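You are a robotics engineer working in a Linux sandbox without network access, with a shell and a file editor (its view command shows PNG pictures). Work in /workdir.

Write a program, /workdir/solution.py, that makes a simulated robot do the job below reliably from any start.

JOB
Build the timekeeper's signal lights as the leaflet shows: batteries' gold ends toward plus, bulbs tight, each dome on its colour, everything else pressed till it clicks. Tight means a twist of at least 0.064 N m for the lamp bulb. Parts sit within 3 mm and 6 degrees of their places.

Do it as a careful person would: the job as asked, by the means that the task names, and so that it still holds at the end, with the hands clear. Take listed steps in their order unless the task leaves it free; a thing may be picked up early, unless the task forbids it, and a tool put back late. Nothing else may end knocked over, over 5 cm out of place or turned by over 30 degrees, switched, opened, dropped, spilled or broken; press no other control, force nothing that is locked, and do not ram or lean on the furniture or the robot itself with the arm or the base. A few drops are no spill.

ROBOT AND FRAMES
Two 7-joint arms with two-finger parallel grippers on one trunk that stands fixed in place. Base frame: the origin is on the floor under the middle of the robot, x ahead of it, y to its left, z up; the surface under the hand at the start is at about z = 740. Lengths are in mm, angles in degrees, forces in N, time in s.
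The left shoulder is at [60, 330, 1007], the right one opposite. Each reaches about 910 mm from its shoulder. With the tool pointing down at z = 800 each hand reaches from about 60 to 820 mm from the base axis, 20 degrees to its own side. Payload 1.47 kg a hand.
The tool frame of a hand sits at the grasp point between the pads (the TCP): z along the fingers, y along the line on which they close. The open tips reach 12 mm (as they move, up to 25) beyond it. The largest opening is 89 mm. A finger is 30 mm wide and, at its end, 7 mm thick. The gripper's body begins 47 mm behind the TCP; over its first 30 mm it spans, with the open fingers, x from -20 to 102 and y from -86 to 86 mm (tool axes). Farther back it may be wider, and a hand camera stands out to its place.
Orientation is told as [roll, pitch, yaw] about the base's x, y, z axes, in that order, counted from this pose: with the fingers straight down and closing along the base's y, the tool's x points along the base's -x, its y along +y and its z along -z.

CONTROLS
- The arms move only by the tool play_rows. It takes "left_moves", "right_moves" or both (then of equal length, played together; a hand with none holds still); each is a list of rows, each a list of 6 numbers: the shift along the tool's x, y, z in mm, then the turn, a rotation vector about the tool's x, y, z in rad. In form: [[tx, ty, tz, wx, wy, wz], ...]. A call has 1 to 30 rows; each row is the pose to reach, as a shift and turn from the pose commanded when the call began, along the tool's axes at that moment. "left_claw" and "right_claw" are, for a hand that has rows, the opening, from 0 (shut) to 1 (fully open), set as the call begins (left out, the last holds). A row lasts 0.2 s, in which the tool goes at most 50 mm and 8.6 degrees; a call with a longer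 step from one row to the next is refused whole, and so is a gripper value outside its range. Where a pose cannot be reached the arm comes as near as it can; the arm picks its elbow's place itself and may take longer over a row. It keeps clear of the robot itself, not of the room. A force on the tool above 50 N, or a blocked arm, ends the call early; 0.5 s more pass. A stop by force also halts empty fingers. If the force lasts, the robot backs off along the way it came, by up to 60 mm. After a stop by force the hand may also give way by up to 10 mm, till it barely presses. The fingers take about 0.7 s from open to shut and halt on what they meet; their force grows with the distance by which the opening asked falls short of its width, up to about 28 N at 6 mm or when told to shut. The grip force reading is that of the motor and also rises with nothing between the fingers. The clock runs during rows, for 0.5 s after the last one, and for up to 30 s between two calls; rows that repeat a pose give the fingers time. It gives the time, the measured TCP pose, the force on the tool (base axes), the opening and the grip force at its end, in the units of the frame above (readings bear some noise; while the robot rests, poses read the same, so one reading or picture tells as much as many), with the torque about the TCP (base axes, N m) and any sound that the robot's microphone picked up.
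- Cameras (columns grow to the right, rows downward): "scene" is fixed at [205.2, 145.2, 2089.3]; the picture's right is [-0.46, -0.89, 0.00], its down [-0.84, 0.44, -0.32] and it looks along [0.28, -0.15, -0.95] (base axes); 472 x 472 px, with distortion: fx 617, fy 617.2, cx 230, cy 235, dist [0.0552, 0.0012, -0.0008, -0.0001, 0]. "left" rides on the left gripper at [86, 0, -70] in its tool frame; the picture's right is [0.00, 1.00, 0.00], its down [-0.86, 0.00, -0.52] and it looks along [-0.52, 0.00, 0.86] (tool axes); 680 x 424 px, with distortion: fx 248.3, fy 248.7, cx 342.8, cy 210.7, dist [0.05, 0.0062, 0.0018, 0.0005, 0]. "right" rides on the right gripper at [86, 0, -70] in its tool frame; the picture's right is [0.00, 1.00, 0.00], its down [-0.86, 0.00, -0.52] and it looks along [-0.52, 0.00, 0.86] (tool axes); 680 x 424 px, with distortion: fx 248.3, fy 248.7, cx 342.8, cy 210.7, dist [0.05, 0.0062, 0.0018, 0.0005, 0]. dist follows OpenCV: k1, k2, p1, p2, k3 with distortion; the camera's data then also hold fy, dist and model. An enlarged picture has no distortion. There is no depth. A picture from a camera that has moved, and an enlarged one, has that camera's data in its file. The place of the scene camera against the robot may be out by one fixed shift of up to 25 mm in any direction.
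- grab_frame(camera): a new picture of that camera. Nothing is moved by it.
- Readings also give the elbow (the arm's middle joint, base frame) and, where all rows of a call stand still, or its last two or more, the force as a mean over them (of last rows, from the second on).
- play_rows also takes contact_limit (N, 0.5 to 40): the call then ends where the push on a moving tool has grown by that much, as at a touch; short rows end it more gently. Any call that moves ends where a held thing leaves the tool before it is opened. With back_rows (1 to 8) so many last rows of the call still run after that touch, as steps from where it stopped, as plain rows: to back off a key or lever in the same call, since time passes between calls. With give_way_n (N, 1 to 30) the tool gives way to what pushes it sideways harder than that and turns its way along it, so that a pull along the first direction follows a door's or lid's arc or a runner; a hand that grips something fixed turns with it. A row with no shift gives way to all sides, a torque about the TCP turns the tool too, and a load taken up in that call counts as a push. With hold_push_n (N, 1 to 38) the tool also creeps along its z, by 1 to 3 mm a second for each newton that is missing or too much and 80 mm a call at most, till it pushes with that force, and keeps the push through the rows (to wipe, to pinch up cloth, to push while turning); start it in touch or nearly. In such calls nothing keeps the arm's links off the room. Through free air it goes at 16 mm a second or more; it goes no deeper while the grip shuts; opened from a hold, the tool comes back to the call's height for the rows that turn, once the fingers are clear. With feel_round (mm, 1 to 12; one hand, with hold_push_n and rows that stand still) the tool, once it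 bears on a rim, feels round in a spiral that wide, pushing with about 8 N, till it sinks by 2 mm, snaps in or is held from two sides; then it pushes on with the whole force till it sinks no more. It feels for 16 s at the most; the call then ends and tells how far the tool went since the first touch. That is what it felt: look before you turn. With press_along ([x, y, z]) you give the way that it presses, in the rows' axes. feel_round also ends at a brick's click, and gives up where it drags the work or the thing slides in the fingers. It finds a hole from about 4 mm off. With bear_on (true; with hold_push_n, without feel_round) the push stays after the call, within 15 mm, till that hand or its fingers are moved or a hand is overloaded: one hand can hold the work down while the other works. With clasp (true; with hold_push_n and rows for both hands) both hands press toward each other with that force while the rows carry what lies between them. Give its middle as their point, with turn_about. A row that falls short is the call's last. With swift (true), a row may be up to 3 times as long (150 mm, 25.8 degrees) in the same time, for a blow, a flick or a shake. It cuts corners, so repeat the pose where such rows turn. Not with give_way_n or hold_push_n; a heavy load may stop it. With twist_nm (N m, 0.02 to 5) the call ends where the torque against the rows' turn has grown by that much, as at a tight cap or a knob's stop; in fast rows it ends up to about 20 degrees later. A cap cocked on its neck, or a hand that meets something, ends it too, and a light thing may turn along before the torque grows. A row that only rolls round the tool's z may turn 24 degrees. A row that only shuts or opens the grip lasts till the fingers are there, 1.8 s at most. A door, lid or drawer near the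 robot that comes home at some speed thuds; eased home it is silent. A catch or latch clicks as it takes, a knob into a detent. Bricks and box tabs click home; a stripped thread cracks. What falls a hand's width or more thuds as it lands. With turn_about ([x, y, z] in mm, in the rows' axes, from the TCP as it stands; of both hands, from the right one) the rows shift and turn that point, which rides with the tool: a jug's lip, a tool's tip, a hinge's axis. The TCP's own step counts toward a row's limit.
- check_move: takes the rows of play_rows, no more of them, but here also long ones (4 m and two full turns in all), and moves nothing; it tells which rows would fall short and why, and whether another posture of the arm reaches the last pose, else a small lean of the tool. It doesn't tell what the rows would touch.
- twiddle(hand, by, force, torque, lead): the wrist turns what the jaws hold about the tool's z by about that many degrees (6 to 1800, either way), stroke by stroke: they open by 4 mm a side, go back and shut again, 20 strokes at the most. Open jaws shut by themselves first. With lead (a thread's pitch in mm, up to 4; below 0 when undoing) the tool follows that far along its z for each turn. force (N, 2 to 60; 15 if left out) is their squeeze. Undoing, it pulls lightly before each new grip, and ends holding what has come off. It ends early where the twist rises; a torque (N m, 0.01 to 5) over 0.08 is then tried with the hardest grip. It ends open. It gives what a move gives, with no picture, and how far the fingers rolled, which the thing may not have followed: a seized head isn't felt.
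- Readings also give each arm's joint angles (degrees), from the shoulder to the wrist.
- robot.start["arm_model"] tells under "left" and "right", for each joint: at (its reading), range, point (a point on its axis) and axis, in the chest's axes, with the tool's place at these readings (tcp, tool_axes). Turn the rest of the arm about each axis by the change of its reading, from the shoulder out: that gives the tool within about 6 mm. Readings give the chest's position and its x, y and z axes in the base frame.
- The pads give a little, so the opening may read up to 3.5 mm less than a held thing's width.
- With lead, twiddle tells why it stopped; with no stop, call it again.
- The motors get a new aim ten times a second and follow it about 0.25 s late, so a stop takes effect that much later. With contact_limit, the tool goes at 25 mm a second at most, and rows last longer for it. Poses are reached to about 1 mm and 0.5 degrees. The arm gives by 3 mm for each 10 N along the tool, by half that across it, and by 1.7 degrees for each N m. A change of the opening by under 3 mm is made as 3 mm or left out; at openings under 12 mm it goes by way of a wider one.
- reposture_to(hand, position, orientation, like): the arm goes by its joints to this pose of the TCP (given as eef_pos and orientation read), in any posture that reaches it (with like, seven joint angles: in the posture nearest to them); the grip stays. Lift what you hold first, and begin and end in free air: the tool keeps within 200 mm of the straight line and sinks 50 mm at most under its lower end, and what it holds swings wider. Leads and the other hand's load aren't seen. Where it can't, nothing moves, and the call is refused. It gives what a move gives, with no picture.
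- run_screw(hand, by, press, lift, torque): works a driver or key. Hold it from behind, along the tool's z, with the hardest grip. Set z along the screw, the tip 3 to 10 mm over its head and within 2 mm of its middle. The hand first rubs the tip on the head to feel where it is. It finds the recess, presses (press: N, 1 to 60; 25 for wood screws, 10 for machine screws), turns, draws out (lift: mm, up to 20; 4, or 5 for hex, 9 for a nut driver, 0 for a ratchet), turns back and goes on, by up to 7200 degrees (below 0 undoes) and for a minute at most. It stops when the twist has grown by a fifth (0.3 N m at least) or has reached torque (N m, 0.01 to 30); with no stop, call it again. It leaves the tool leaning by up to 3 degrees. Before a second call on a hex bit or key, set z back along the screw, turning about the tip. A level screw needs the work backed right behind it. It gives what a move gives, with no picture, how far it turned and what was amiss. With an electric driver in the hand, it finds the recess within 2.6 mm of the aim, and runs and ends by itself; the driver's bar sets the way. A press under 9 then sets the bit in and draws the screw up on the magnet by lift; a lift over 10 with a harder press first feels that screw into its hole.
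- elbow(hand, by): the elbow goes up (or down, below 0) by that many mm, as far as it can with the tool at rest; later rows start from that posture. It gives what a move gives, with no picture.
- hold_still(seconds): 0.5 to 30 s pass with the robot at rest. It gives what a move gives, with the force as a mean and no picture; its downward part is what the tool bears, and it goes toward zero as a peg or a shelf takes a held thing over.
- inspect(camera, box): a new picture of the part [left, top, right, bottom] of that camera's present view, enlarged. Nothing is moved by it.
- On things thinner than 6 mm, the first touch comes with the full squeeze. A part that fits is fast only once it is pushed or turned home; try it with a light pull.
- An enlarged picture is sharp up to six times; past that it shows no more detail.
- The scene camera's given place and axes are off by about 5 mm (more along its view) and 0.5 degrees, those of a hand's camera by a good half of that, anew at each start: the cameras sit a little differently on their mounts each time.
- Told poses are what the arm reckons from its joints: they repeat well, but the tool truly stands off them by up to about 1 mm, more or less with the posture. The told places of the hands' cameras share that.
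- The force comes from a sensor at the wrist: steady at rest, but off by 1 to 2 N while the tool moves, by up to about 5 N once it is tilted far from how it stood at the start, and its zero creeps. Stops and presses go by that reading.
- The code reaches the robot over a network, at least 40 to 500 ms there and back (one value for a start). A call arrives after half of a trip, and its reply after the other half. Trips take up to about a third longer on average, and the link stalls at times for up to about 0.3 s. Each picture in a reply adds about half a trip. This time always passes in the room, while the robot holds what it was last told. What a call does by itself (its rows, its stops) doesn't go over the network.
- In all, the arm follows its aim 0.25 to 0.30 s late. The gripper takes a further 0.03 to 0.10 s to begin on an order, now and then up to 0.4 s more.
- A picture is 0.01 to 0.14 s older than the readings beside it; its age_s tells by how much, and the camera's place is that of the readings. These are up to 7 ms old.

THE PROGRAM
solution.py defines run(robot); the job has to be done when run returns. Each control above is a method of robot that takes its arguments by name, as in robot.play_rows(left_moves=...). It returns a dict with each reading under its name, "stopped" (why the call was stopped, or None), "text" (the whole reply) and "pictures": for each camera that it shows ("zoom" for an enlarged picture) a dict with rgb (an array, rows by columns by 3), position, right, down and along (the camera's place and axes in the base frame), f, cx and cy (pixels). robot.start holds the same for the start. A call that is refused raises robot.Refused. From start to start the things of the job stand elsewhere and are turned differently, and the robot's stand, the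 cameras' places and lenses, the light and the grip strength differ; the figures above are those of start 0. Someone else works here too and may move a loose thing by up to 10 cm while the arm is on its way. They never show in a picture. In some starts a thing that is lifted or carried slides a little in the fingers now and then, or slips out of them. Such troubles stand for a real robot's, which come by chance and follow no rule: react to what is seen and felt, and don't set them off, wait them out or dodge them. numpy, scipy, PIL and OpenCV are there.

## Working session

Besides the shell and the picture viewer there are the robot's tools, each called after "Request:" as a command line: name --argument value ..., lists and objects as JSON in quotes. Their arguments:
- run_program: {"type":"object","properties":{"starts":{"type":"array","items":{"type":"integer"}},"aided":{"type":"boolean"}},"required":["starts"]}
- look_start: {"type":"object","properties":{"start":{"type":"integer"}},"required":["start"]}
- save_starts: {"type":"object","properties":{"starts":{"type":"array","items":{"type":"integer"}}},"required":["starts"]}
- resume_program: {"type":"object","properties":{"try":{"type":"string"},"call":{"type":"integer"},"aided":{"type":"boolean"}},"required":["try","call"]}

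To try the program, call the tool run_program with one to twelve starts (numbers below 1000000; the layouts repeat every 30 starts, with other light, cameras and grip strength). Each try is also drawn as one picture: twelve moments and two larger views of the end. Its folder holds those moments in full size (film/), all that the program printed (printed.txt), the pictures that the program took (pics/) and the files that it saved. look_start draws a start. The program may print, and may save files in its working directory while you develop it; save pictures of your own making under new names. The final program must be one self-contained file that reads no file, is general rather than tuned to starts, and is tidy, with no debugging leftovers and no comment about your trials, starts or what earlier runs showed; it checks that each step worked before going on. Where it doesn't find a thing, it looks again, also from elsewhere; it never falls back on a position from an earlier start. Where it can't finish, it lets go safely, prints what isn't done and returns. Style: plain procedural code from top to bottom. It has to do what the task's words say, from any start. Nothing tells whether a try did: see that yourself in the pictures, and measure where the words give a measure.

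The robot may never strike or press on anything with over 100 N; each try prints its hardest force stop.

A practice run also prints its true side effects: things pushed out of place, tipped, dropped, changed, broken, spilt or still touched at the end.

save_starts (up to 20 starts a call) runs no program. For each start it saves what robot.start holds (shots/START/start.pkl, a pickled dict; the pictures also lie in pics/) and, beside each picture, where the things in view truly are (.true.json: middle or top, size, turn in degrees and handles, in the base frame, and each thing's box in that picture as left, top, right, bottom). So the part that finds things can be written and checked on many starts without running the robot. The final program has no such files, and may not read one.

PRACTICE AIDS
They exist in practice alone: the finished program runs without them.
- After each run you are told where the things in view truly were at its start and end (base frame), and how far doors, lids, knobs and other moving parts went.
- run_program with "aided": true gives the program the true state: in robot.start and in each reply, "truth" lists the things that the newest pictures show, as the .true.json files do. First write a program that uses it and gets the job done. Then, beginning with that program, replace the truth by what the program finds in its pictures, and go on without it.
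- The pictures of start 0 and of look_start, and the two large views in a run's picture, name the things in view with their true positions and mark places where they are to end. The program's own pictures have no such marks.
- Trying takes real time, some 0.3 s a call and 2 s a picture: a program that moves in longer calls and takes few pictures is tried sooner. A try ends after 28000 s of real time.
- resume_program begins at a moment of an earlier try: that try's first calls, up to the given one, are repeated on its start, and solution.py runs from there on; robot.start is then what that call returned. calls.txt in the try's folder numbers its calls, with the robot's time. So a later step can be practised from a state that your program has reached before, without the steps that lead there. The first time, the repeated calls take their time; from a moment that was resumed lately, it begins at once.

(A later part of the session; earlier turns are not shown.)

View /tmp/m.png

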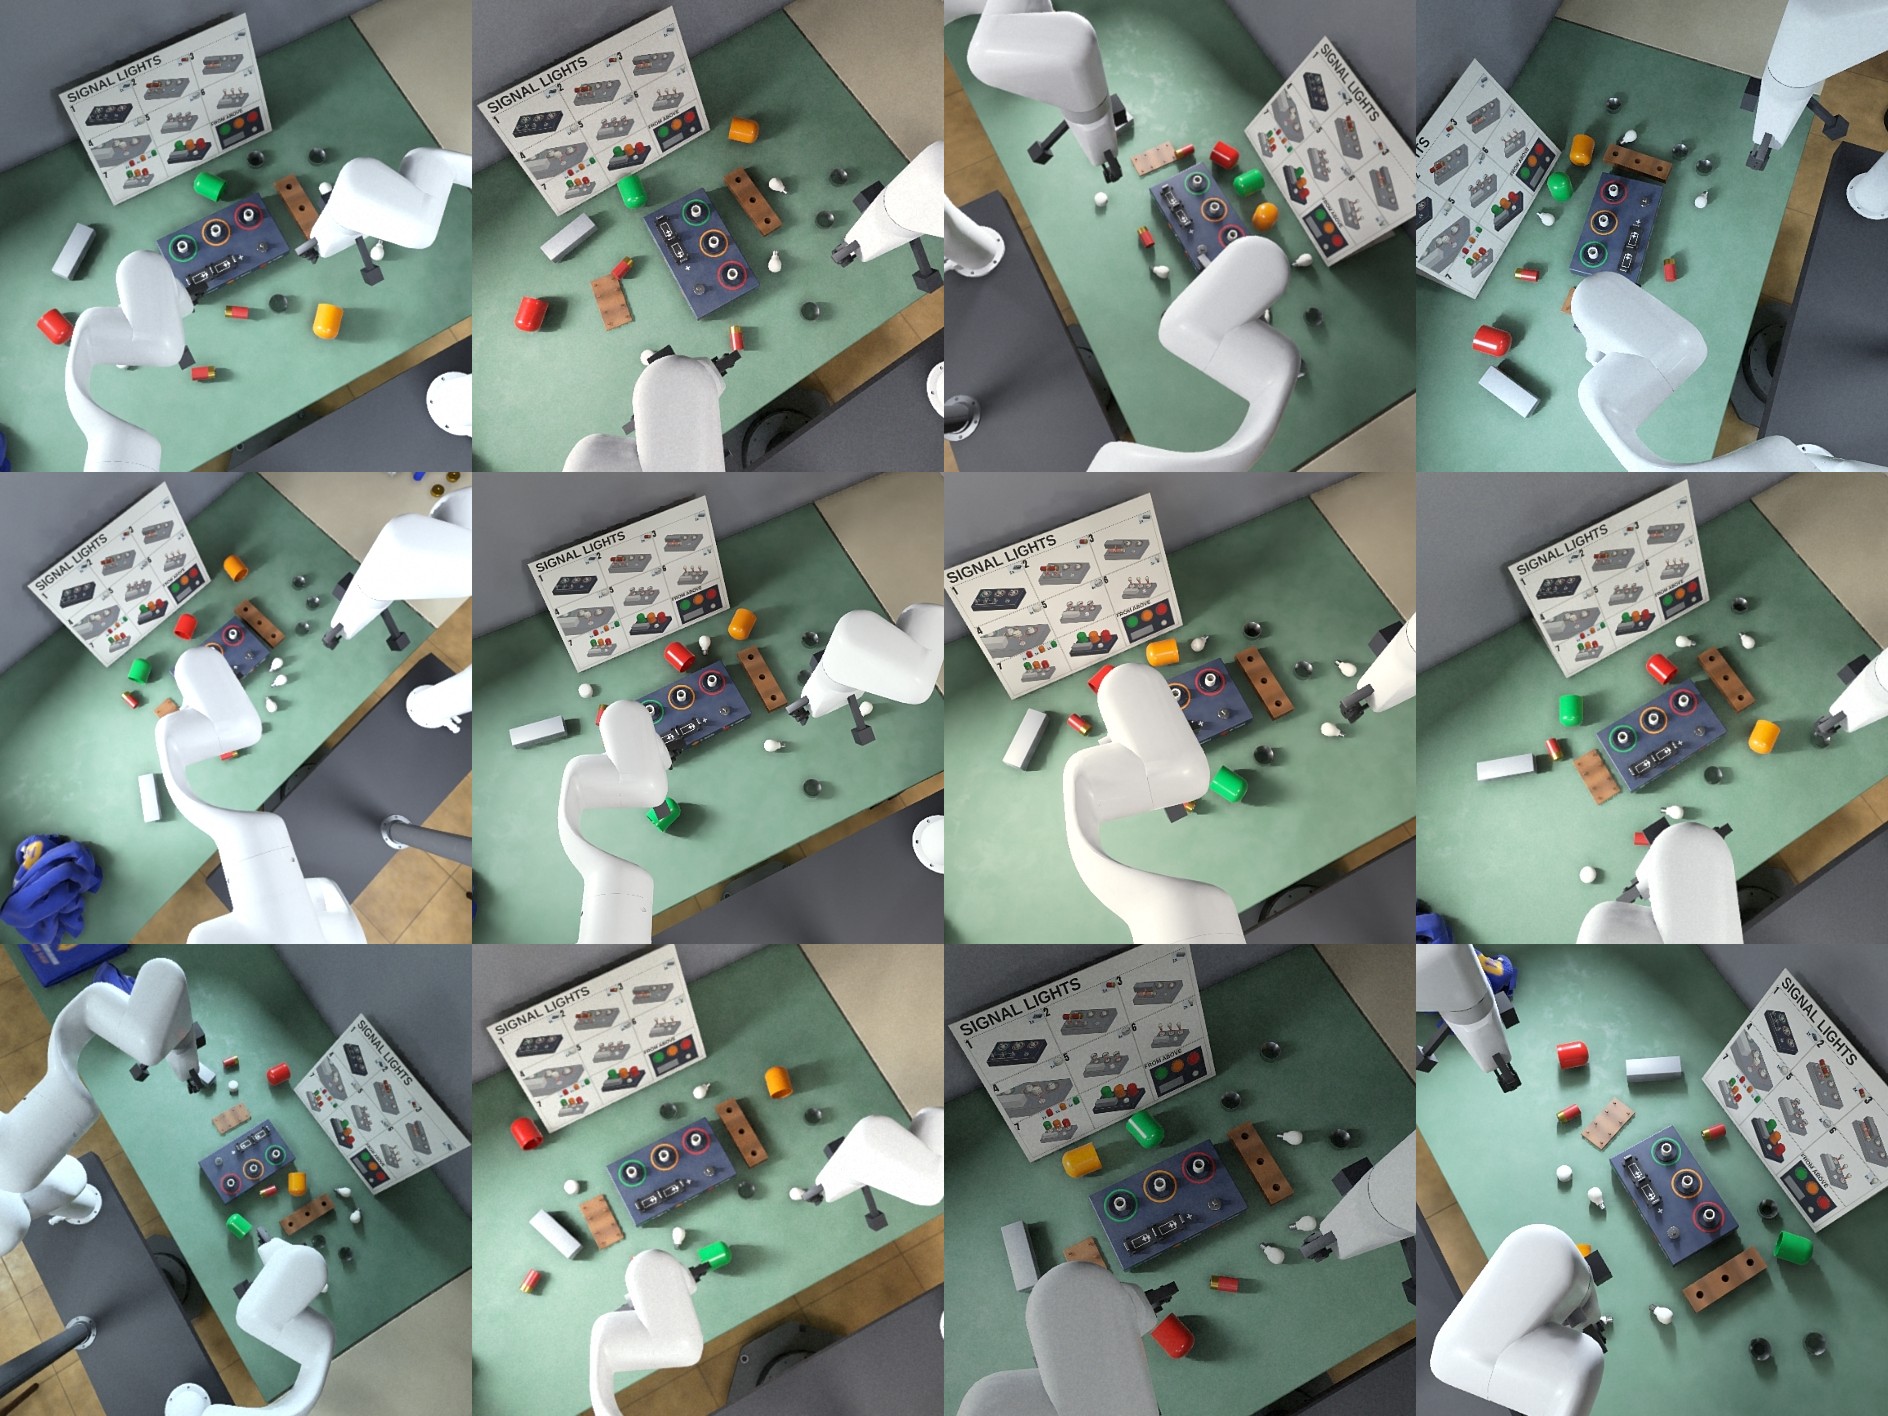

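```bash
cd /workdir; cat > /tmp/lay2.py <<'E'
import json,glob,pickle
import numpy as np
A={}
for s in range(30):
    T={}
    for c in ['scene','left','right']:
        for t in json.load(open(f'shots/{s}/pics/000_{c}.true.json'))['things']:
            T[(t['name'],tuple(t['centre']))]=t
    for k,t in T.items():
        A.setdefault(t['name'],[]).append((s,t))
for n,L in A.items():
    P=np.array([t['centre'] for s,t in L])
    print(n,len(L),P.min(0),P.max(0),sorted(set(t['tilt'] for s,t in L)), set(tuple(t['size']) for s,t in L))
    import collections
    c=collections.Counter(t['tilt'] for s,t in L).most_common(1)[0][0]
    for s,t in L:
        if t['tilt']!=c: print('    ',s,t['centre'],t['yaw'],t['tilt'],t['foot_top_z'])
E
python3 /tmp/lay2.py
cat > solution.py <<'E'
import numpy as np
from PIL import Image
def run(robot):
    s=robot.start
    print(s['truth'])
    r=robot.inspect(camera='scene',box=[50,10,280,210])
    print(r.keys()); print(r['text'])
    print({k:v for k,v in r['pictures']['zoom'].items() if k!='rgb'}, r['pictures']['zoom']['rgb'].shape)
    for b in [[55,60,135,140],[125,45,205,125],[185,20,265,100],[75,110,155,190],[135,85,215,165],[195,65,275,145],[95,140,175,220],[150,120,230,200]]:
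        r=robot.inspect(camera='scene',box=b)
E
```

```text
signal case 30 [428. -68. 769.] [673. 177. 769.] [0] {(260.0, 156.0, 58.0)}
lamp reflector 90 [ 291. -437.  748.] [852.  29. 748.] [0] {(41.0, 41.0, 16.0)}
thick battery 60 [306. -91. 753.] [821. 492. 758.] [0, 7, 14, 157] {(50.0, 26.0, 26.0)}
     1 [657.0, 126.0, 755.0] -72.0 7 [739.0, 771.0]
     2 [630.0, 319.0, 756.0] -179.0 7 [740.0, 772.0]
     11 [544.0, 321.0, 753.0] 180.0 157 [736.0, 770.0]
     22 [530.0, 143.0, 758.0] -83.0 14 [742.0, 773.0]
     28 [505.0, 228.0, 756.0] -169.0 7 [740.0, 772.0]
battery cover 30 [426. 181. 756.] [790. 520. 756.] [0] {(123.0, 41.0, 33.0)}
lamp bulb 90 [ 289. -472.  752.] [822. 173. 752.] [76] {(28.0, 28.0, 52.0)}
green dome 30 [ 383. -353.  767.] [792. 438. 773.] [0, 90] {(54.0, 54.0, 67.0)}
     3 [781.0, -69.0, 773.0] -172.0 0 [740.0, 807.0]
     14 [717.0, -20.0, 773.0] -176.0 0 [740.0, 807.0]
     16 [786.0, 11.0, 773.0] -167.0 0 [740.0, 807.0]
     17 [708.0, -119.0, 773.0] -177.0 0 [740.0, 807.0]
     26 [704.0, -75.0, 773.0] 175.0 0 [740.0, 807.0]
amber dome 30 [ 327. -371.  767.] [829. 154. 773.] [0, 90] {(54.0, 54.0, 67.0)}
     2 [709.0, 58.0, 773.0] -165.0 0 [740.0, 807.0]
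     14 [720.0, -135.0, 773.0] 172.0 0 [740.0, 807.0]
red dome 30 [ 370. -152.  767.] [915. 483. 773.] [0, 90] {(54.0, 54.0, 67.0)}
     23 [744.0, 209.0, 773.0] -168.0 0 [740.0, 807.0]
button cap 30 [357. -78. 750.] [752. 440. 750.] [0] {(32.0, 32.0, 20.0)}
battery rest 30 [498. 128. 745.] [648. 346. 745.] [0] {(60.0, 116.0, 10.0)}
bulb holder 29 [ 583. -257.  750.] [683. -57. 750.] [0] {(50.0, 170.0, 20.0)}
column foot 1 [ 558. -842.  745.] [ 558. -842.  745.] [0] {(40.0, 40.0, 10.0)}
```

Request:
run_program --starts '[0]' --aided true

```text
start 0: the program ran to its end; ended at 1 s after 9 calls; force stops 0; side effects: none; picture: runs/003_start0/film.png
truly, at the start (base frame, mm): signal case middle [583.0, -53.0, 769.0], turned -91.0 degrees; lamp reflector middle [682.0, -356.0, 748.0], turned 145.0 degrees; lamp reflector middle [415.0, -102.0, 748.0], turned 172.0 degrees; lamp reflector middle [744.0, -224.0, 748.0], turned 76.0 degrees; thick battery middle [440.0, -11.0, 753.0], turned 57.0 degrees; thick battery middle [358.0, 111.0, 753.0], turned -111.0 degrees; battery cover middle [731.0, 246.0, 756.0], turned -51.0 degrees; lamp bulb middle [418.0, -362.0, 752.0], turned -90.0 degrees; lamp bulb middle [539.0, -407.0, 752.0], turned 72.0 degrees; lamp bulb middle [590.0, -332.0, 752.0], turned -179.0 degrees; green dome middle [730.0, -93.0, 767.0], turned -145.0 degrees; amber dome middle [327.0, -171.0, 767.0], turned -44.0 degrees; red dome middle [585.0, 344.0, 767.0], turned 18.0 degrees; button cap middle [461.0, 251.0, 750.0], turned 151.0 degrees; battery rest middle [548.0, 128.0, 745.0], turned -90.0 degrees; bulb holder middle [583.0, -257.0, 750.0], turned -90.0 degrees
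truly, at the end (base frame, mm): signal case middle [583.0, -53.0, 769.0], turned -91.0 degrees; lamp reflector middle [682.0, -356.0, 748.0], turned 145.0 degrees; lamp reflector middle [415.0, -102.0, 748.0], turned 172.0 degrees; lamp reflector middle [744.0, -224.0, 748.0], turned 76.0 degrees; thick battery middle [440.0, -11.0, 753.0], turned 57.0 degrees; thick battery middle [358.0, 111.0, 753.0], turned -111.0 degrees; battery cover middle [731.0, 246.0, 756.0], turned -51.0 degrees; lamp bulb middle [418.0, -362.0, 752.0], turned -90.0 degrees; lamp bulb middle [539.0, -407.0, 752.0], turned 72.0 degrees; lamp bulb middle [590.0, -332.0, 752.0], turned -179.0 degrees; green dome middle [730.0, -93.0, 767.0], turned -145.0 degrees; amber dome middle [327.0, -171.0, 767.0], turned -44.0 degrees; red dome middle [585.0, 344.0, 767.0], turned 18.0 degrees; button cap middle [461.0, 251.0, 750.0], turned 151.0 degrees; battery rest middle [548.0, 128.0, 745.0], turned -90.0 degrees; bulb holder middle [583.0, -257.0, 750.0], turned -90.0 degrees
tre': [682.0, -356.0, 748.0], 'size': [41.0, 41.0, 16.0], 'yaw': 145.0, 'tilt': 0, 'foot_top_z': [740.0, 756.0]}, {'name': 'lamp reflector', 'centre': [415.0, -102.0, 748.0], 'size': [41.0, 41.0, 16.0], 'yaw': 172.0, 'tilt': 0, 'foot_top_z': [740.0, 756.0]}, {'name': 'lamp reflector', 'centre': [744.0, -224.0, 748.0], 'size': [41.0, 41.0, 16.0], 'yaw': 76.0, 'tilt': 0, 'foot_top_z': [740.0, 756.0]}, {'name': 'thick battery', 'centre': [440.0, -11.0, 753.0], 'size': [50.0, 26.0, 26.0], 'yaw': 57.0, 'tilt': 0, 'foot_top_z': [740.0, 765.0]}, {'name': 'thick battery', 'centre': [358.0, 111.0, 753.0], 'size': [50.0, 26.0, 26.0], 'yaw': -111.0, 'tilt': 0, 'foot_top_z': [740.0, 765.0]}, {'name': 'battery cover', 'centre': [731.0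, 246.0, 756.0], 'size': [123.0, 41.0, 33.0], 'yaw': -51.0, 'tilt': 0, 'foot_top_z': [740.0, 773.0]}, {'name': 'lamp bulb', 'centre': [418.0, -362.0, 752.0], 'size': [28.0, 28.0, 52.0], 'yaw': -90.0, 'tilt': 76, 'foot_top_z': [729.0, 774.0]}, {'name': 'lamp bulb', 'centre': [539.0, -407.0, 752.0], 'size': [28.0, 28.0, 52.0], 'yaw': 72.0, 'tilt': 76, 'foot_top_z': [732.0, 772.0]}, {'name': 'lamp bulb', 'centre': [590.0, -332.0, 752.0], 'size': [28.0, 28.0, 52.0], 'yaw': -179.0, 'tilt': 76, 'foot_top_z': [732.0, 772.0]}, {'name': 'green dome', 'centre': [730.0, -93.0, 767.0], 'size': [54.0, 54.0, 67.0], 'yaw': -145.0, 'tilt': 90, 'foot_top_z': [740.0, 794.0]}, {'name': 'amber dome', 'centre': [327.0, -171.0, 767.0], 'size': [54.0, 54.0, 67.0], 'yaw': -44.0, 'tilt': 90, 'foot_top_z': [740.0, 794.0]}, {'name': 'red dome', 'centre': [585.0, 344.0, 767.0], 'size': [54.0, 54.0, 67.0], 'yaw': 18.0, 'tilt': 90, 'foot_top_z': [740.0, 794.0]}, {'name': 'button cap', 'centre': [461.0, 251.0, 750.0], 'size': [32.0, 32.0, 20.0], 'yaw': 151.0, 'tilt': 0, 'foot_top_z': [740.0, 759.0]}, {'name': 'battery rest', 'centre': [548.0, 128.0, 745.0], 'size': [60.0, 116.0, 10.0], 'yaw': -90.0, 'tilt': 0, 'foot_top_z': [740.0, 750.0]}, {'name': 'bulb holder', 'centre': [583.0, -257.0, 750.0], 'size': [50.0, 170.0, 20.0], 'yaw': -90.0, 'tilt': 0, 'foot_top_z': [740.0, 760.0]}]
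dict_keys(['stopped', 'text', '2.06 times; it has an f, cx and cy of its own', 'truth', 'pictures'])
2.06 times; it has an f, cx and cy of its own
{'position': array([ 205.2,  145.2, 2089.3]), 'right': array([-0.4633, -0.8862,  0.    ]), 'down': array([-0.8393,  0.4387, -0.3212]), 'along': array([ 0.2846, -0.1488, -0.947 ]), 'f': 1271.4, 'cx': 369.0, 'cy': 491.3, 'age_s': 0.084} (472, 472, 3)
```

```bash
cd /workdir; ls runs/003_start0 runs/003_start0/*; cat runs/003_start0/calls.txt; python3 -c "
from PIL import Image
import glob
F=sorted(glob.glob('runs/003_start0/pics/*zoom*.png'))
W=Image.new('RGB',(472*3,472*3))
for s,f in enumerate(F[:9]):
    W.paste(Image.open(f),((s%3)*472,(s//3)*472))
W.save('/tmp/m.png')
"
```

```text
runs/003_start0/calls.txt
runs/003_start0/film.png
runs/003_start0/printed.txt
runs/003_start0/solution.py

runs/003_start0:
calls.txt
film
film.png
pics
printed.txt
solution.py

runs/003_start0/film:
00_0s.png
01_0s.png
02_0s.png
03_0s.png
04_0s.png
05_0s.png
06_1s.png
07_1s.png
08_1s.png
09_1s.png
10_1s.png
11_1s.png

runs/003_start0/pics:
000_left.json
000_left.png
000_right.json
000_right.png
000_scene.json
000_scene.png
001_zoom.json
001_zoom.png
002_zoom.json
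002_zoom.png
003_zoom.json
003_zoom.png
004_zoom.json
004_zoom.png
005_zoom.json
005_zoom.png
006_zoom.json
006_zoom.png
007_zoom.json
007_zoom.png
008_zoom.json
008_zoom.png
009_zoom.json
009_zoom.png
1 0.1 s inspect
2 0.2 s inspect
3 0.3 s inspect
4 0.4 s inspect
5 0.5 s inspect
6 0.7 s inspect
7 0.8 s inspect
8 0.9 s inspect
9 1.0 s inspect
```

View /tmp/m.png

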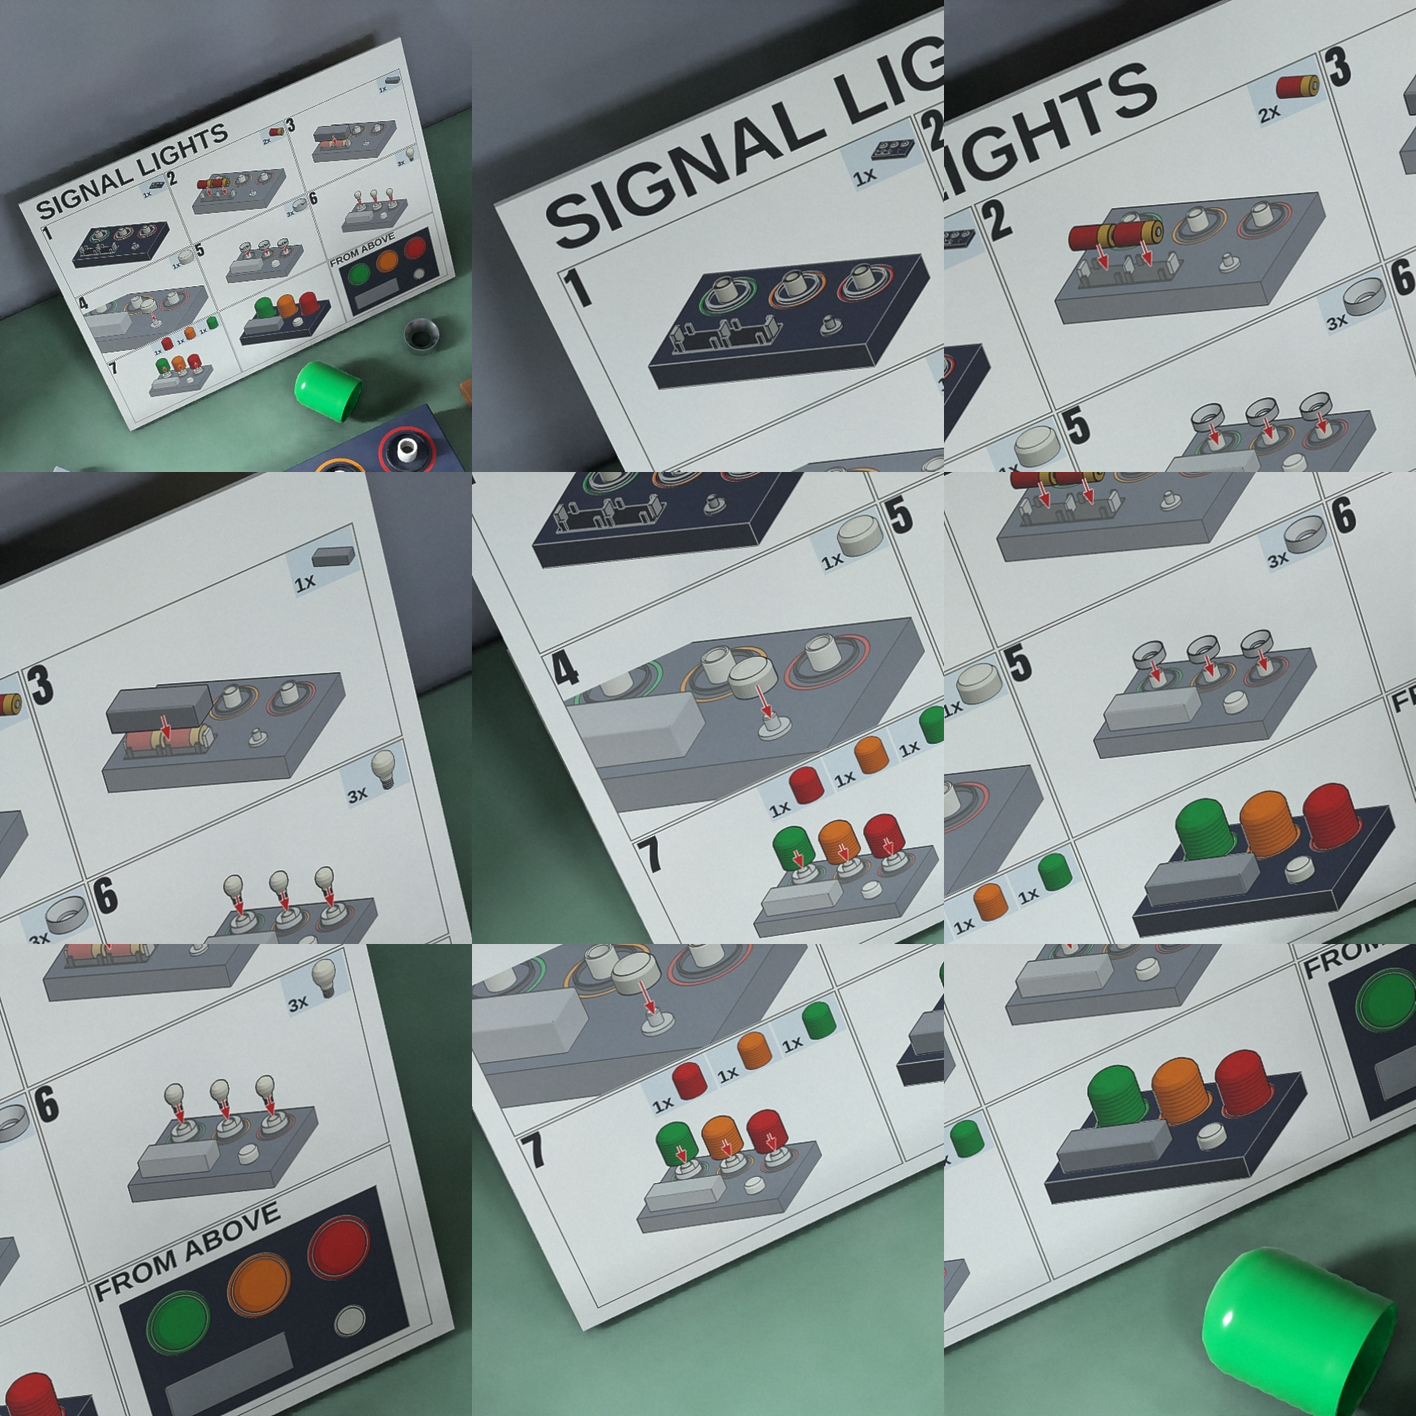

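View /workdir/runs/003_start0/film.png

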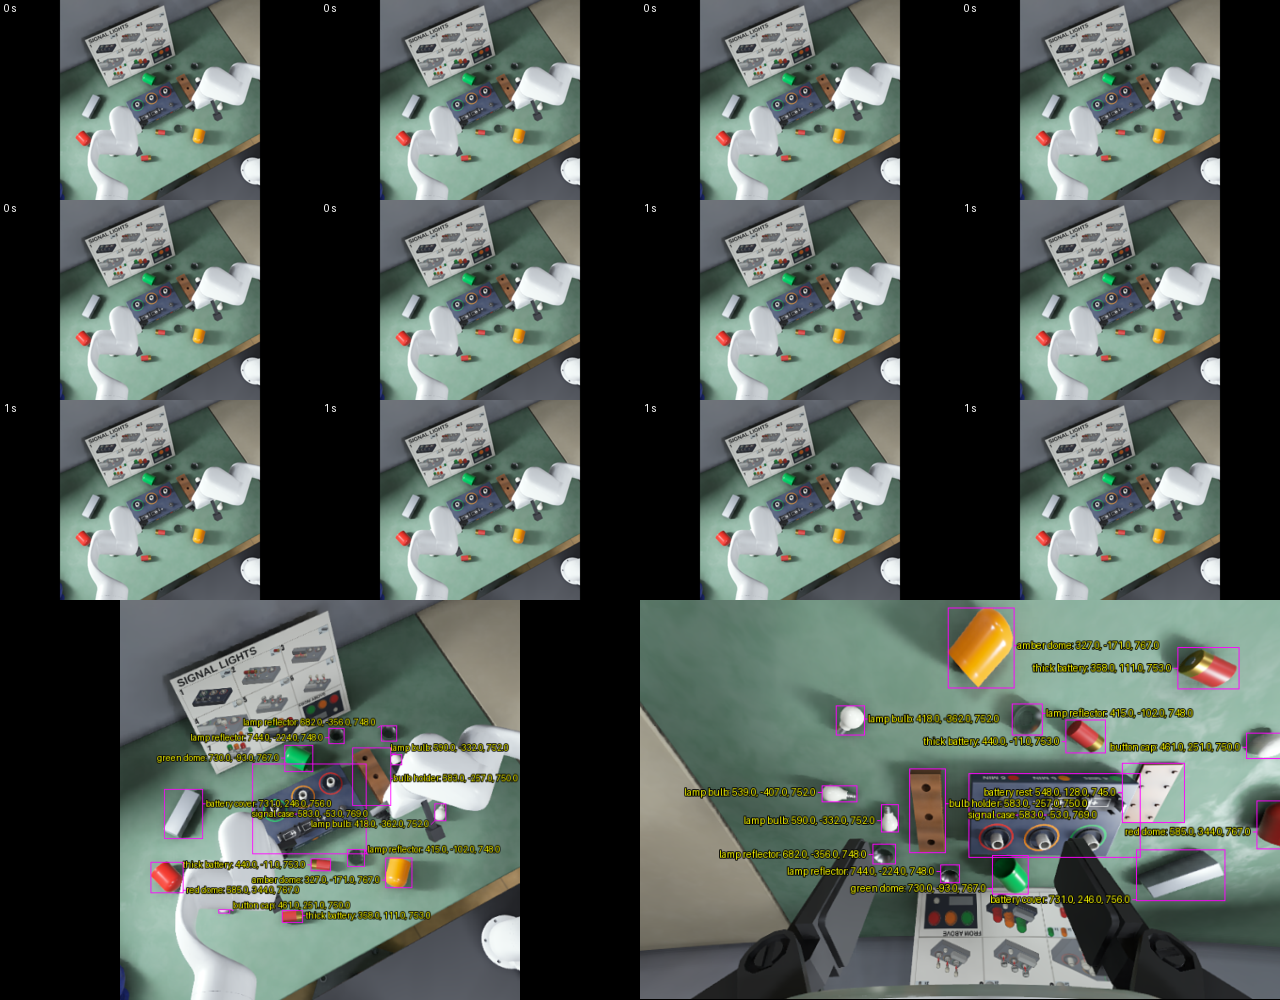

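```bash
mkdir -p /workdir/dev; cd /workdir; cat > dev/base.py <<'E'
import math, time
import numpy as np
import cv2
from scipy.spatial.transform import Rotation as Rot
DOWN = np.diag([-1.0, 1.0, -1.0])
def rpy(r,p,y): return Rot.from_euler('xyz',[r,p,y],degrees=True).as_matrix()@DOWN
S={}
def note(r):
    for k,v in r.items():
        if k.startswith(('left_','right_')) or k in('clock','truth'): S[k]=v
    return r
def pose(h):
    return np.array(S[h+'_eef_pos'],float), rpy(*S[h+'_orientation'])
def rows_to(h,p,R,step=45,turn=8):
    p0,R0=pose(h)
    d=R0.T@(np.array(p,float)-p0); w=Rot.from_matrix(R0.T@R).as_rotvec()
    n=max(1,math.ceil(np.linalg.norm(d)/step),math.ceil(np.degrees(np.linalg.norm(w))/turn))
    return [list(map(float,np.r_[d,w]*(i+1)/n)) for i in range(n)]
def go(robot,h,p,R,claw=None,step=45,turn=8,hold=0,**kw):
    rows=rows_to(h,p,R,step,turn)
    rows+= [rows[-1]]*hold
    a={h+'_moves':rows[:30]}
    if claw is not None: a[h+'_claw']=claw
    t=time.time()
    r=note(robot.play_rows(**a,**kw))
    print('go',h,np.round(p,1),'->',S[h+'_eef_pos'],S[h+'_orientation'],'F',S[h+'_ft_force'],'op',S[h+'_opening'],S[h+'_finger_force'],r['stopped'],list(r.get('pictures',{})),'t',S['clock'],round(time.time()-t,1))
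    return r
def thing(name,i=0):
    return [t for t in S['truth'] if t['name']==name][i]
E
cat dev/base.py > solution.py; cat >> solution.py <<'E'
def run(robot):
    note(robot.start)
    r=go(robot,'left',[450,400,1020],rpy(0,0,0))
    print(r['text'])
    r=go(robot,'right',[583,-53,930],rpy(0,31,0))
    print(r['text'])
    robot.grab_frame(camera='right')
    r=robot.inspect(camera='right',box=[170,100,510,312])
    r=go(robot,'right',[520,-30,880],rpy(0,0,0))
    robot.grab_frame(camera='right')
    r=robot.inspect(camera='right',box=[170,100,510,312])
    r=go(robot,'right',[583,-53,880],rpy(0,0,60))
    robot.grab_frame(camera='right')
    r=robot.inspect(camera='right',box=[170,60,510,272])
    r=robot.inspect(camera='scene',box=[150,180,300,310])
    print(robot.check_move(right_moves=[[0,0,500,0,0,0]]))
E
```

```text
(no output)
```

Request:
run_program --starts '[0]' --aided true

```text
start 0: the program ran to its end; ended at 10 s after 12 calls; force stops 0; side effects: none; picture: runs/004_start0/film.png
truly, at the start (base frame, mm): signal case middle [583.0, -53.0, 769.0], turned -91.0 degrees; lamp reflector middle [682.0, -356.0, 748.0], turned 145.0 degrees; lamp reflector middle [415.0, -102.0, 748.0], turned 172.0 degrees; lamp reflector middle [744.0, -224.0, 748.0], turned 76.0 degrees; thick battery middle [440.0, -11.0, 753.0], turned 57.0 degrees; thick battery middle [358.0, 111.0, 753.0], turned -111.0 degrees; battery cover middle [731.0, 246.0, 756.0], turned -51.0 degrees; lamp bulb middle [418.0, -362.0, 752.0], turned -90.0 degrees; lamp bulb middle [539.0, -407.0, 752.0], turned 72.0 degrees; lamp bulb middle [590.0, -332.0, 752.0], turned -179.0 degrees; green dome middle [730.0, -93.0, 767.0], turned -145.0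 degrees; amber dome middle [327.0, -171.0, 767.0], turned -44.0 degrees; red dome middle [585.0, 344.0, 767.0], turned 18.0 degrees; button cap middle [461.0, 251.0, 750.0], turned 151.0 degrees; battery rest middle [548.0, 128.0, 745.0], turned -90.0 degrees; bulb holder middle [583.0, -257.0, 750.0], turned -90.0 degrees
truly, at the end (base frame, mm): signal case middle [583.0, -53.0, 769.0], turned -91.0 degrees; lamp reflector middle [682.0, -356.0, 748.0], turned 145.0 degrees; lamp reflector middle [415.0, -102.0, 748.0], turned 172.0 degrees; lamp reflector middle [744.0, -224.0, 748.0], turned 76.0 degrees; thick battery middle [440.0, -11.0, 753.0], turned 57.0 degrees; thick battery middle [358.0, 111.0, 753.0], turned -111.0 degrees; battery cover middle [731.0, 246.0, 756.0], turned -51.0 degrees; lamp bulb middle [418.0, -362.0, 752.0], turned -90.0 degrees; lamp bulb middle [539.0, -407.0, 752.0], turned 72.0 degrees; lamp bulb middle [590.0, -332.0, 752.0], turned -179.0 degrees; green dome middle [730.0, -93.0, 767.0], turned -145.0 degrees; amber dome middle [327.0, -171.0, 767.0], turned -44.0 degrees; red dome middle [585.0, 344.0, 767.0], turned 18.0 degrees; button cap middle [461.0, 251.0, 750.0], turned 151.0 degrees; battery rest middle [548.0, 128.0, 745.0], turned -90.0 degrees; bulb holder middle [583.0, -257.0, 750.0], turned -90.0 degrees
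s the last pose)', 'right hand would fall short': 'row 1 (row 1: joint 7 at its end (1 is at the shoulder); short by 154.0 mm and 0.0 degrees; another posture of the arm reaches the last pose)', 'truth': [{'name': 'signal case', 'centre': [583.0, -53.0, 769.0], 'size': [260.0, 156.0, 58.0], 'yaw': -91.0, 'tilt': 0, 'foot_top_z': [740.0, 798.0]}, {'name': 'lamp reflector', 'centre': [682.0, -356.0, 748.0], 'size': [41.0, 41.0, 16.0], 'yaw': 145.0, 'tilt': 0, 'foot_top_z': [740.0, 756.0]}, {'name': 'lamp reflector', 'centre': [415.0, -102.0, 748.0], 'size': [41.0, 41.0, 16.0], 'yaw': 172.0, 'tilt': 0, 'foot_top_z': [740.0, 756.0]}, {'name': 'lamp reflector', 'centre': [744.0, -224.0, 748.0], 'size': [41.0, 41.0, 16.0], 'yaw': 76.0, 'tilt': 0, 'foot_top_z': [740.0, 756.0]}, {'name': 'thick battery', 'centre': [440.0, -11.0, 753.0], 'size': [50.0, 26.0, 26.0], 'yaw': 57.0, 'tilt': 0, 'foot_top_z': [740.0, 765.0]}, {'name': 'thick battery', 'centre': [358.0, 111.0, 753.0], 'size': [50.0, 26.0, 26.0], 'yaw': -111.0, 'tilt': 0, 'foot_top_z': [740.0, 765.0]}, {'name': 'battery cover', 'centre': [731.0, 246.0, 756.0], 'size': [123.0, 41.0, 33.0], 'yaw': -51.0, 'tilt': 0, 'foot_top_z': [740.0, 773.0]}, {'name': 'lamp bulb', 'centre': [418.0, -362.0, 752.0], 'size': [28.0, 28.0, 52.0], 'yaw': -90.0, 'tilt': 76, 'foot_top_z': [729.0, 774.0]}, {'name': 'lamp bulb', 'centre': [539.0, -407.0, 752.0], 'size': [28.0, 28.0, 52.0], 'yaw': 72.0, 'tilt': 76, 'foot_top_z': [732.0, 772.0]}, {'name': 'lamp bulb', 'centre': [590.0, -332.0, 752.0], 'size': [28.0, 28.0, 52.0], 'yaw': -179.0, 'tilt': 76, 'foot_top_z': [732.0, 772.0]}, {'name': 'green dome', 'centre': [730.0, -93.0, 767.0], 'size': [54.0, 54.0, 67.0], 'yaw': -145.0, 'tilt': 90, 'foot_top_z': [740.0, 794.0]}, {'name': 'amber dome', 'centre':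 [327.0, -171.0, 767.0], 'size': [54.0, 54.0, 67.0], 'yaw': -44.0, 'tilt': 90, 'foot_top_z': [740.0, 794.0]}, {'name': 'red dome', 'centre': [585.0, 344.0, 767.0], 'size': [54.0, 54.0, 67.0], 'yaw': 18.0, 'tilt': 90, 'foot_top_z': [740.0, 794.0]}, {'name': 'button cap', 'centre': [461.0, 251.0, 750.0], 'size': [32.0, 32.0, 20.0], 'yaw': 151.0, 'tilt': 0, 'foot_top_z': [740.0, 759.0]}, {'name': 'battery rest', 'centre': [548.0, 128.0, 745.0], 'size': [60.0, 116.0, 10.0], 'yaw': -90.0, 'tilt': 0, 'foot_top_z': [740.0, 750.0]}, {'name': 'bulb holder', 'centre': [583.0, -257.0, 750.0], 'size': [50.0, 170.0, 20.0], 'yaw': -90.0, 'tilt': 0, 'foot_top_z': [740.0, 760.0]}], 'pictures': {}}
```

```bash
cd /workdir; cut -c1-400 runs/004_start0/printed.txt; ls runs/004_start0/pics; cat runs/004_start0/calls.txt; cat > dev/mont.py <<'E'
import sys
from PIL import Image, ImageDraw
import os
cols=int(sys.argv[1]); F=sys.argv[2:]
I=[Image.open(f).convert('RGB') for f in F]
w=max(i.size[0] for i in I); h=max(i.size[1] for i in I)
W=Image.new('RGB',(w*cols,h*((len(I)+cols-1)//cols)))
for s,i in enumerate(I):
    ImageDraw.Draw(i).text((3,3),os.path.basename(F[s]),fill=(255,255,0))
    W.paste(i,((s%cols)*w,(s//cols)*h))
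W.save('/tmp/m.png')
E
python3 dev/mont.py 2 $(ls runs/004_start0/pics/*.png | grep -v 000_)
```

```text
go left [ 450  400 1020] -> [449.7, 400.0, 1020.0] [-0.2, 0.0, -0.2] F [-0.2, -1.0, 1.1] op 88.7 0.0 None [] t 1.8 1.3
clock: 1.8
left_eef_pos: [449.7, 400.0, 1020.0]
left_orientation: [-0.2, 0.0, -0.2]
left_ft_force: [-0.2, -1.0, 1.1]
left_ft_torque: [0.12, -0.01, 0.01]
left_opening: 88.7
left_finger_force: 0.0
left_joint angles: [42.0, -23.4, -44.7, 123.9, -16.7, 73.9, -175.7]
left_elbow: [24.3, 412.0, 1291.1]
right_eef_pos: [419.2, -195.3, 1034.5]
right_orientation: [0.0, 0.1, 0.0]
right_ft_force: [0.1, -0.3, -0.1]
right_ft_torque: [0.04, 0.03, 0.0]
right_opening: 88.7
right_finger_force: 0.0
right_joint angles: [80.5, -30.4, -48.2, 123.4, -22.6, 78.9, -138.9]
right_elbow: [78.9, -453.1, 1277.1]
left joints allow a turn about the tool's z of: [40.0, -360.0]
chest position: [0.1, -0.3, 1007.0]
chest axes: [[1.0, 0.0001, 0.0], [-0.0001, 1.0, 0.0002], [0.0, -0.0002, 1.0]]
go right [583 -53 930] -> [575.3, -60.0, 934.3] [0.2, 29.6, 0.2] F [-0.1, 0.2, 0.3] op 88.7 0.1 None [] t 4.3 2.1
clock: 4.3
left_eef_pos: [449.8, 400.2, 1020.1]
left_orientation: [0.0, 0.0, -0.1]
left_ft_force: [-0.2, -0.4, 0.5]
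left_ft_torque: [0.05, -0.04, 0.01]
left_opening: 88.7
left_finger_force: 0.0
left_joint angles: [41.9, -23.4, -44.6, 123.9, -16.8, 73.9, -175.5]
left_elbow: [24.3, 412.0, 1291.1]
right_eef_pos: [575.3, -60.0, 934.3]
right_orientation: [0.2, 29.6, 0.2]
right_ft_force: [-0.1, 0.2, 0.3]
right_ft_torque: [-0.01, -0.05, -0.02]
right_opening: 88.7
right_finger_force: 0.1
right_joint angles: [26.5, 64.9, -21.4, 22.5, 30.0, 121.8, -158.3]
right_elbow: [325.0, -220.1, 1087.0]
right hand out of reach, approached as far as the arm can: row 6 (row 6: the arm is stretched; short by 11.0 mm and 1.0 degrees)
right joints allow a turn about the tool's z of: [330.0, -20.0]
chest position: [0.1, -0.1, 1007.0]
chest axes: [[1.0, -0.0001, 0.0], [0.0001, 1.0, 0.0], [0.0, 0.0, 1.0]]
go right [520 -30 880] -> [519.1, -29.6, 880.0] [0.0, 0.0, -0.1] F [-0.1, 0.1, 0.0] op 88.7 0.0 None [] t 6.3 1.3
go right [583 -53 880] -> [582.2, -51.6, 879.5] [-0.2, 0.3, 60.1] F [0.2, -0.1, 0.3] op 88.7 0.0 None [] t 9.6 2.2
{'stopped': None, 'text': 'right hand would fall short: row 1 (row 1: joint 7 at its end (1 is at the shoulder); short by 154.0 mm and 0.0 degrees; another posture of the arm reaches the last pose)', 'right hand would fall short': 'row 1 (row 1: joint 7 at its end (1 is at the shoulder); short by 154.0 mm and 0.0 degrees; another posture of the arm reaches the last pose)', 'truth': [{'name': 'sign
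000_left.json
000_left.png
000_right.json
000_right.png
000_scene.json
000_scene.png
003_right.json
003_right.png
004_zoom.json
004_zoom.png
007_right.json
007_right.png
008_zoom.json
008_zoom.png
010_right.json
010_right.png
011_zoom.json
011_zoom.png
012_zoom.json
012_zoom.png
1 1.8 s play_rows
2 4.3 s play_rows
3 4.4 s grab_frame
4 4.5 s inspect
5 6.3 s play_rows
6 6.4 s grab_frame
7 6.5 s inspect
8 9.6 s play_rows
9 9.7 s grab_frame
10 9.8 s inspect
11 9.9 s inspect
12 10.1 s check_move
```

View /tmp/m.png

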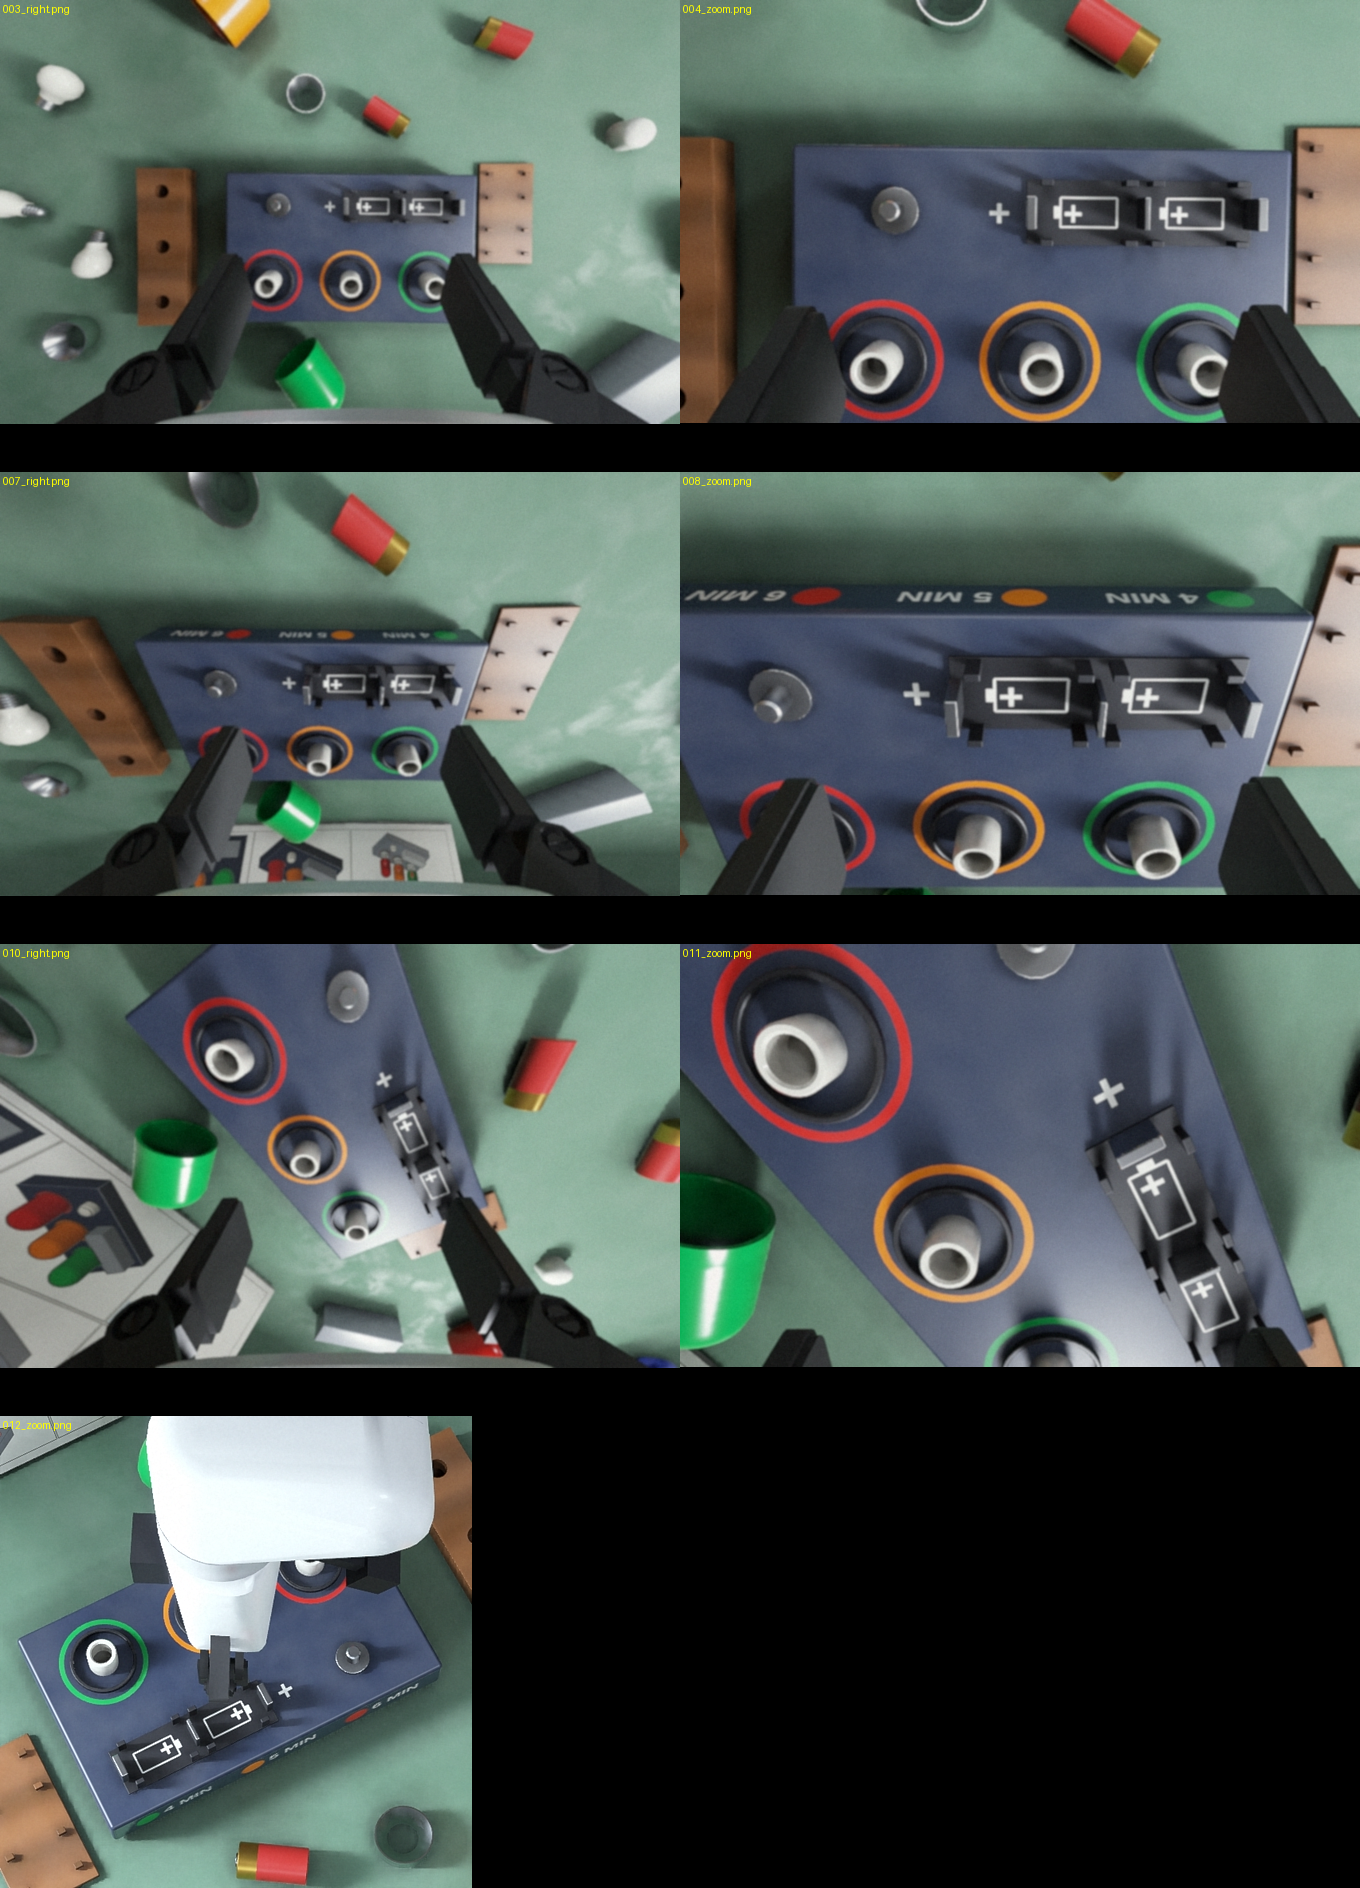

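```bash
cd /workdir; python3 -c "
from PIL import Image
W=Image.new('RGB',(472*5,472*4))
for s in range(12,30):
    k=s-12
    W.paste(Image.open(f'shots/{s}/pics/000_scene.png'),((k%5)*472,(k//5)*472))
W.resize((1900,1520)).save('/tmp/m.png')
W=Image.new('RGB',(680*4,424*6))
k=0
for s in [1,2,5,8,10,13,17,19,22,25,28,29]:
  for c in ['left','right']:
    W.paste(Image.open(f'shots/{s}/pics/000_{c}.png'),((k%4)*680,(k//4)*424));k+=1
W.resize((2040,1908)).save('/tmp/m2.png')
"
```

```text
(no output)
```

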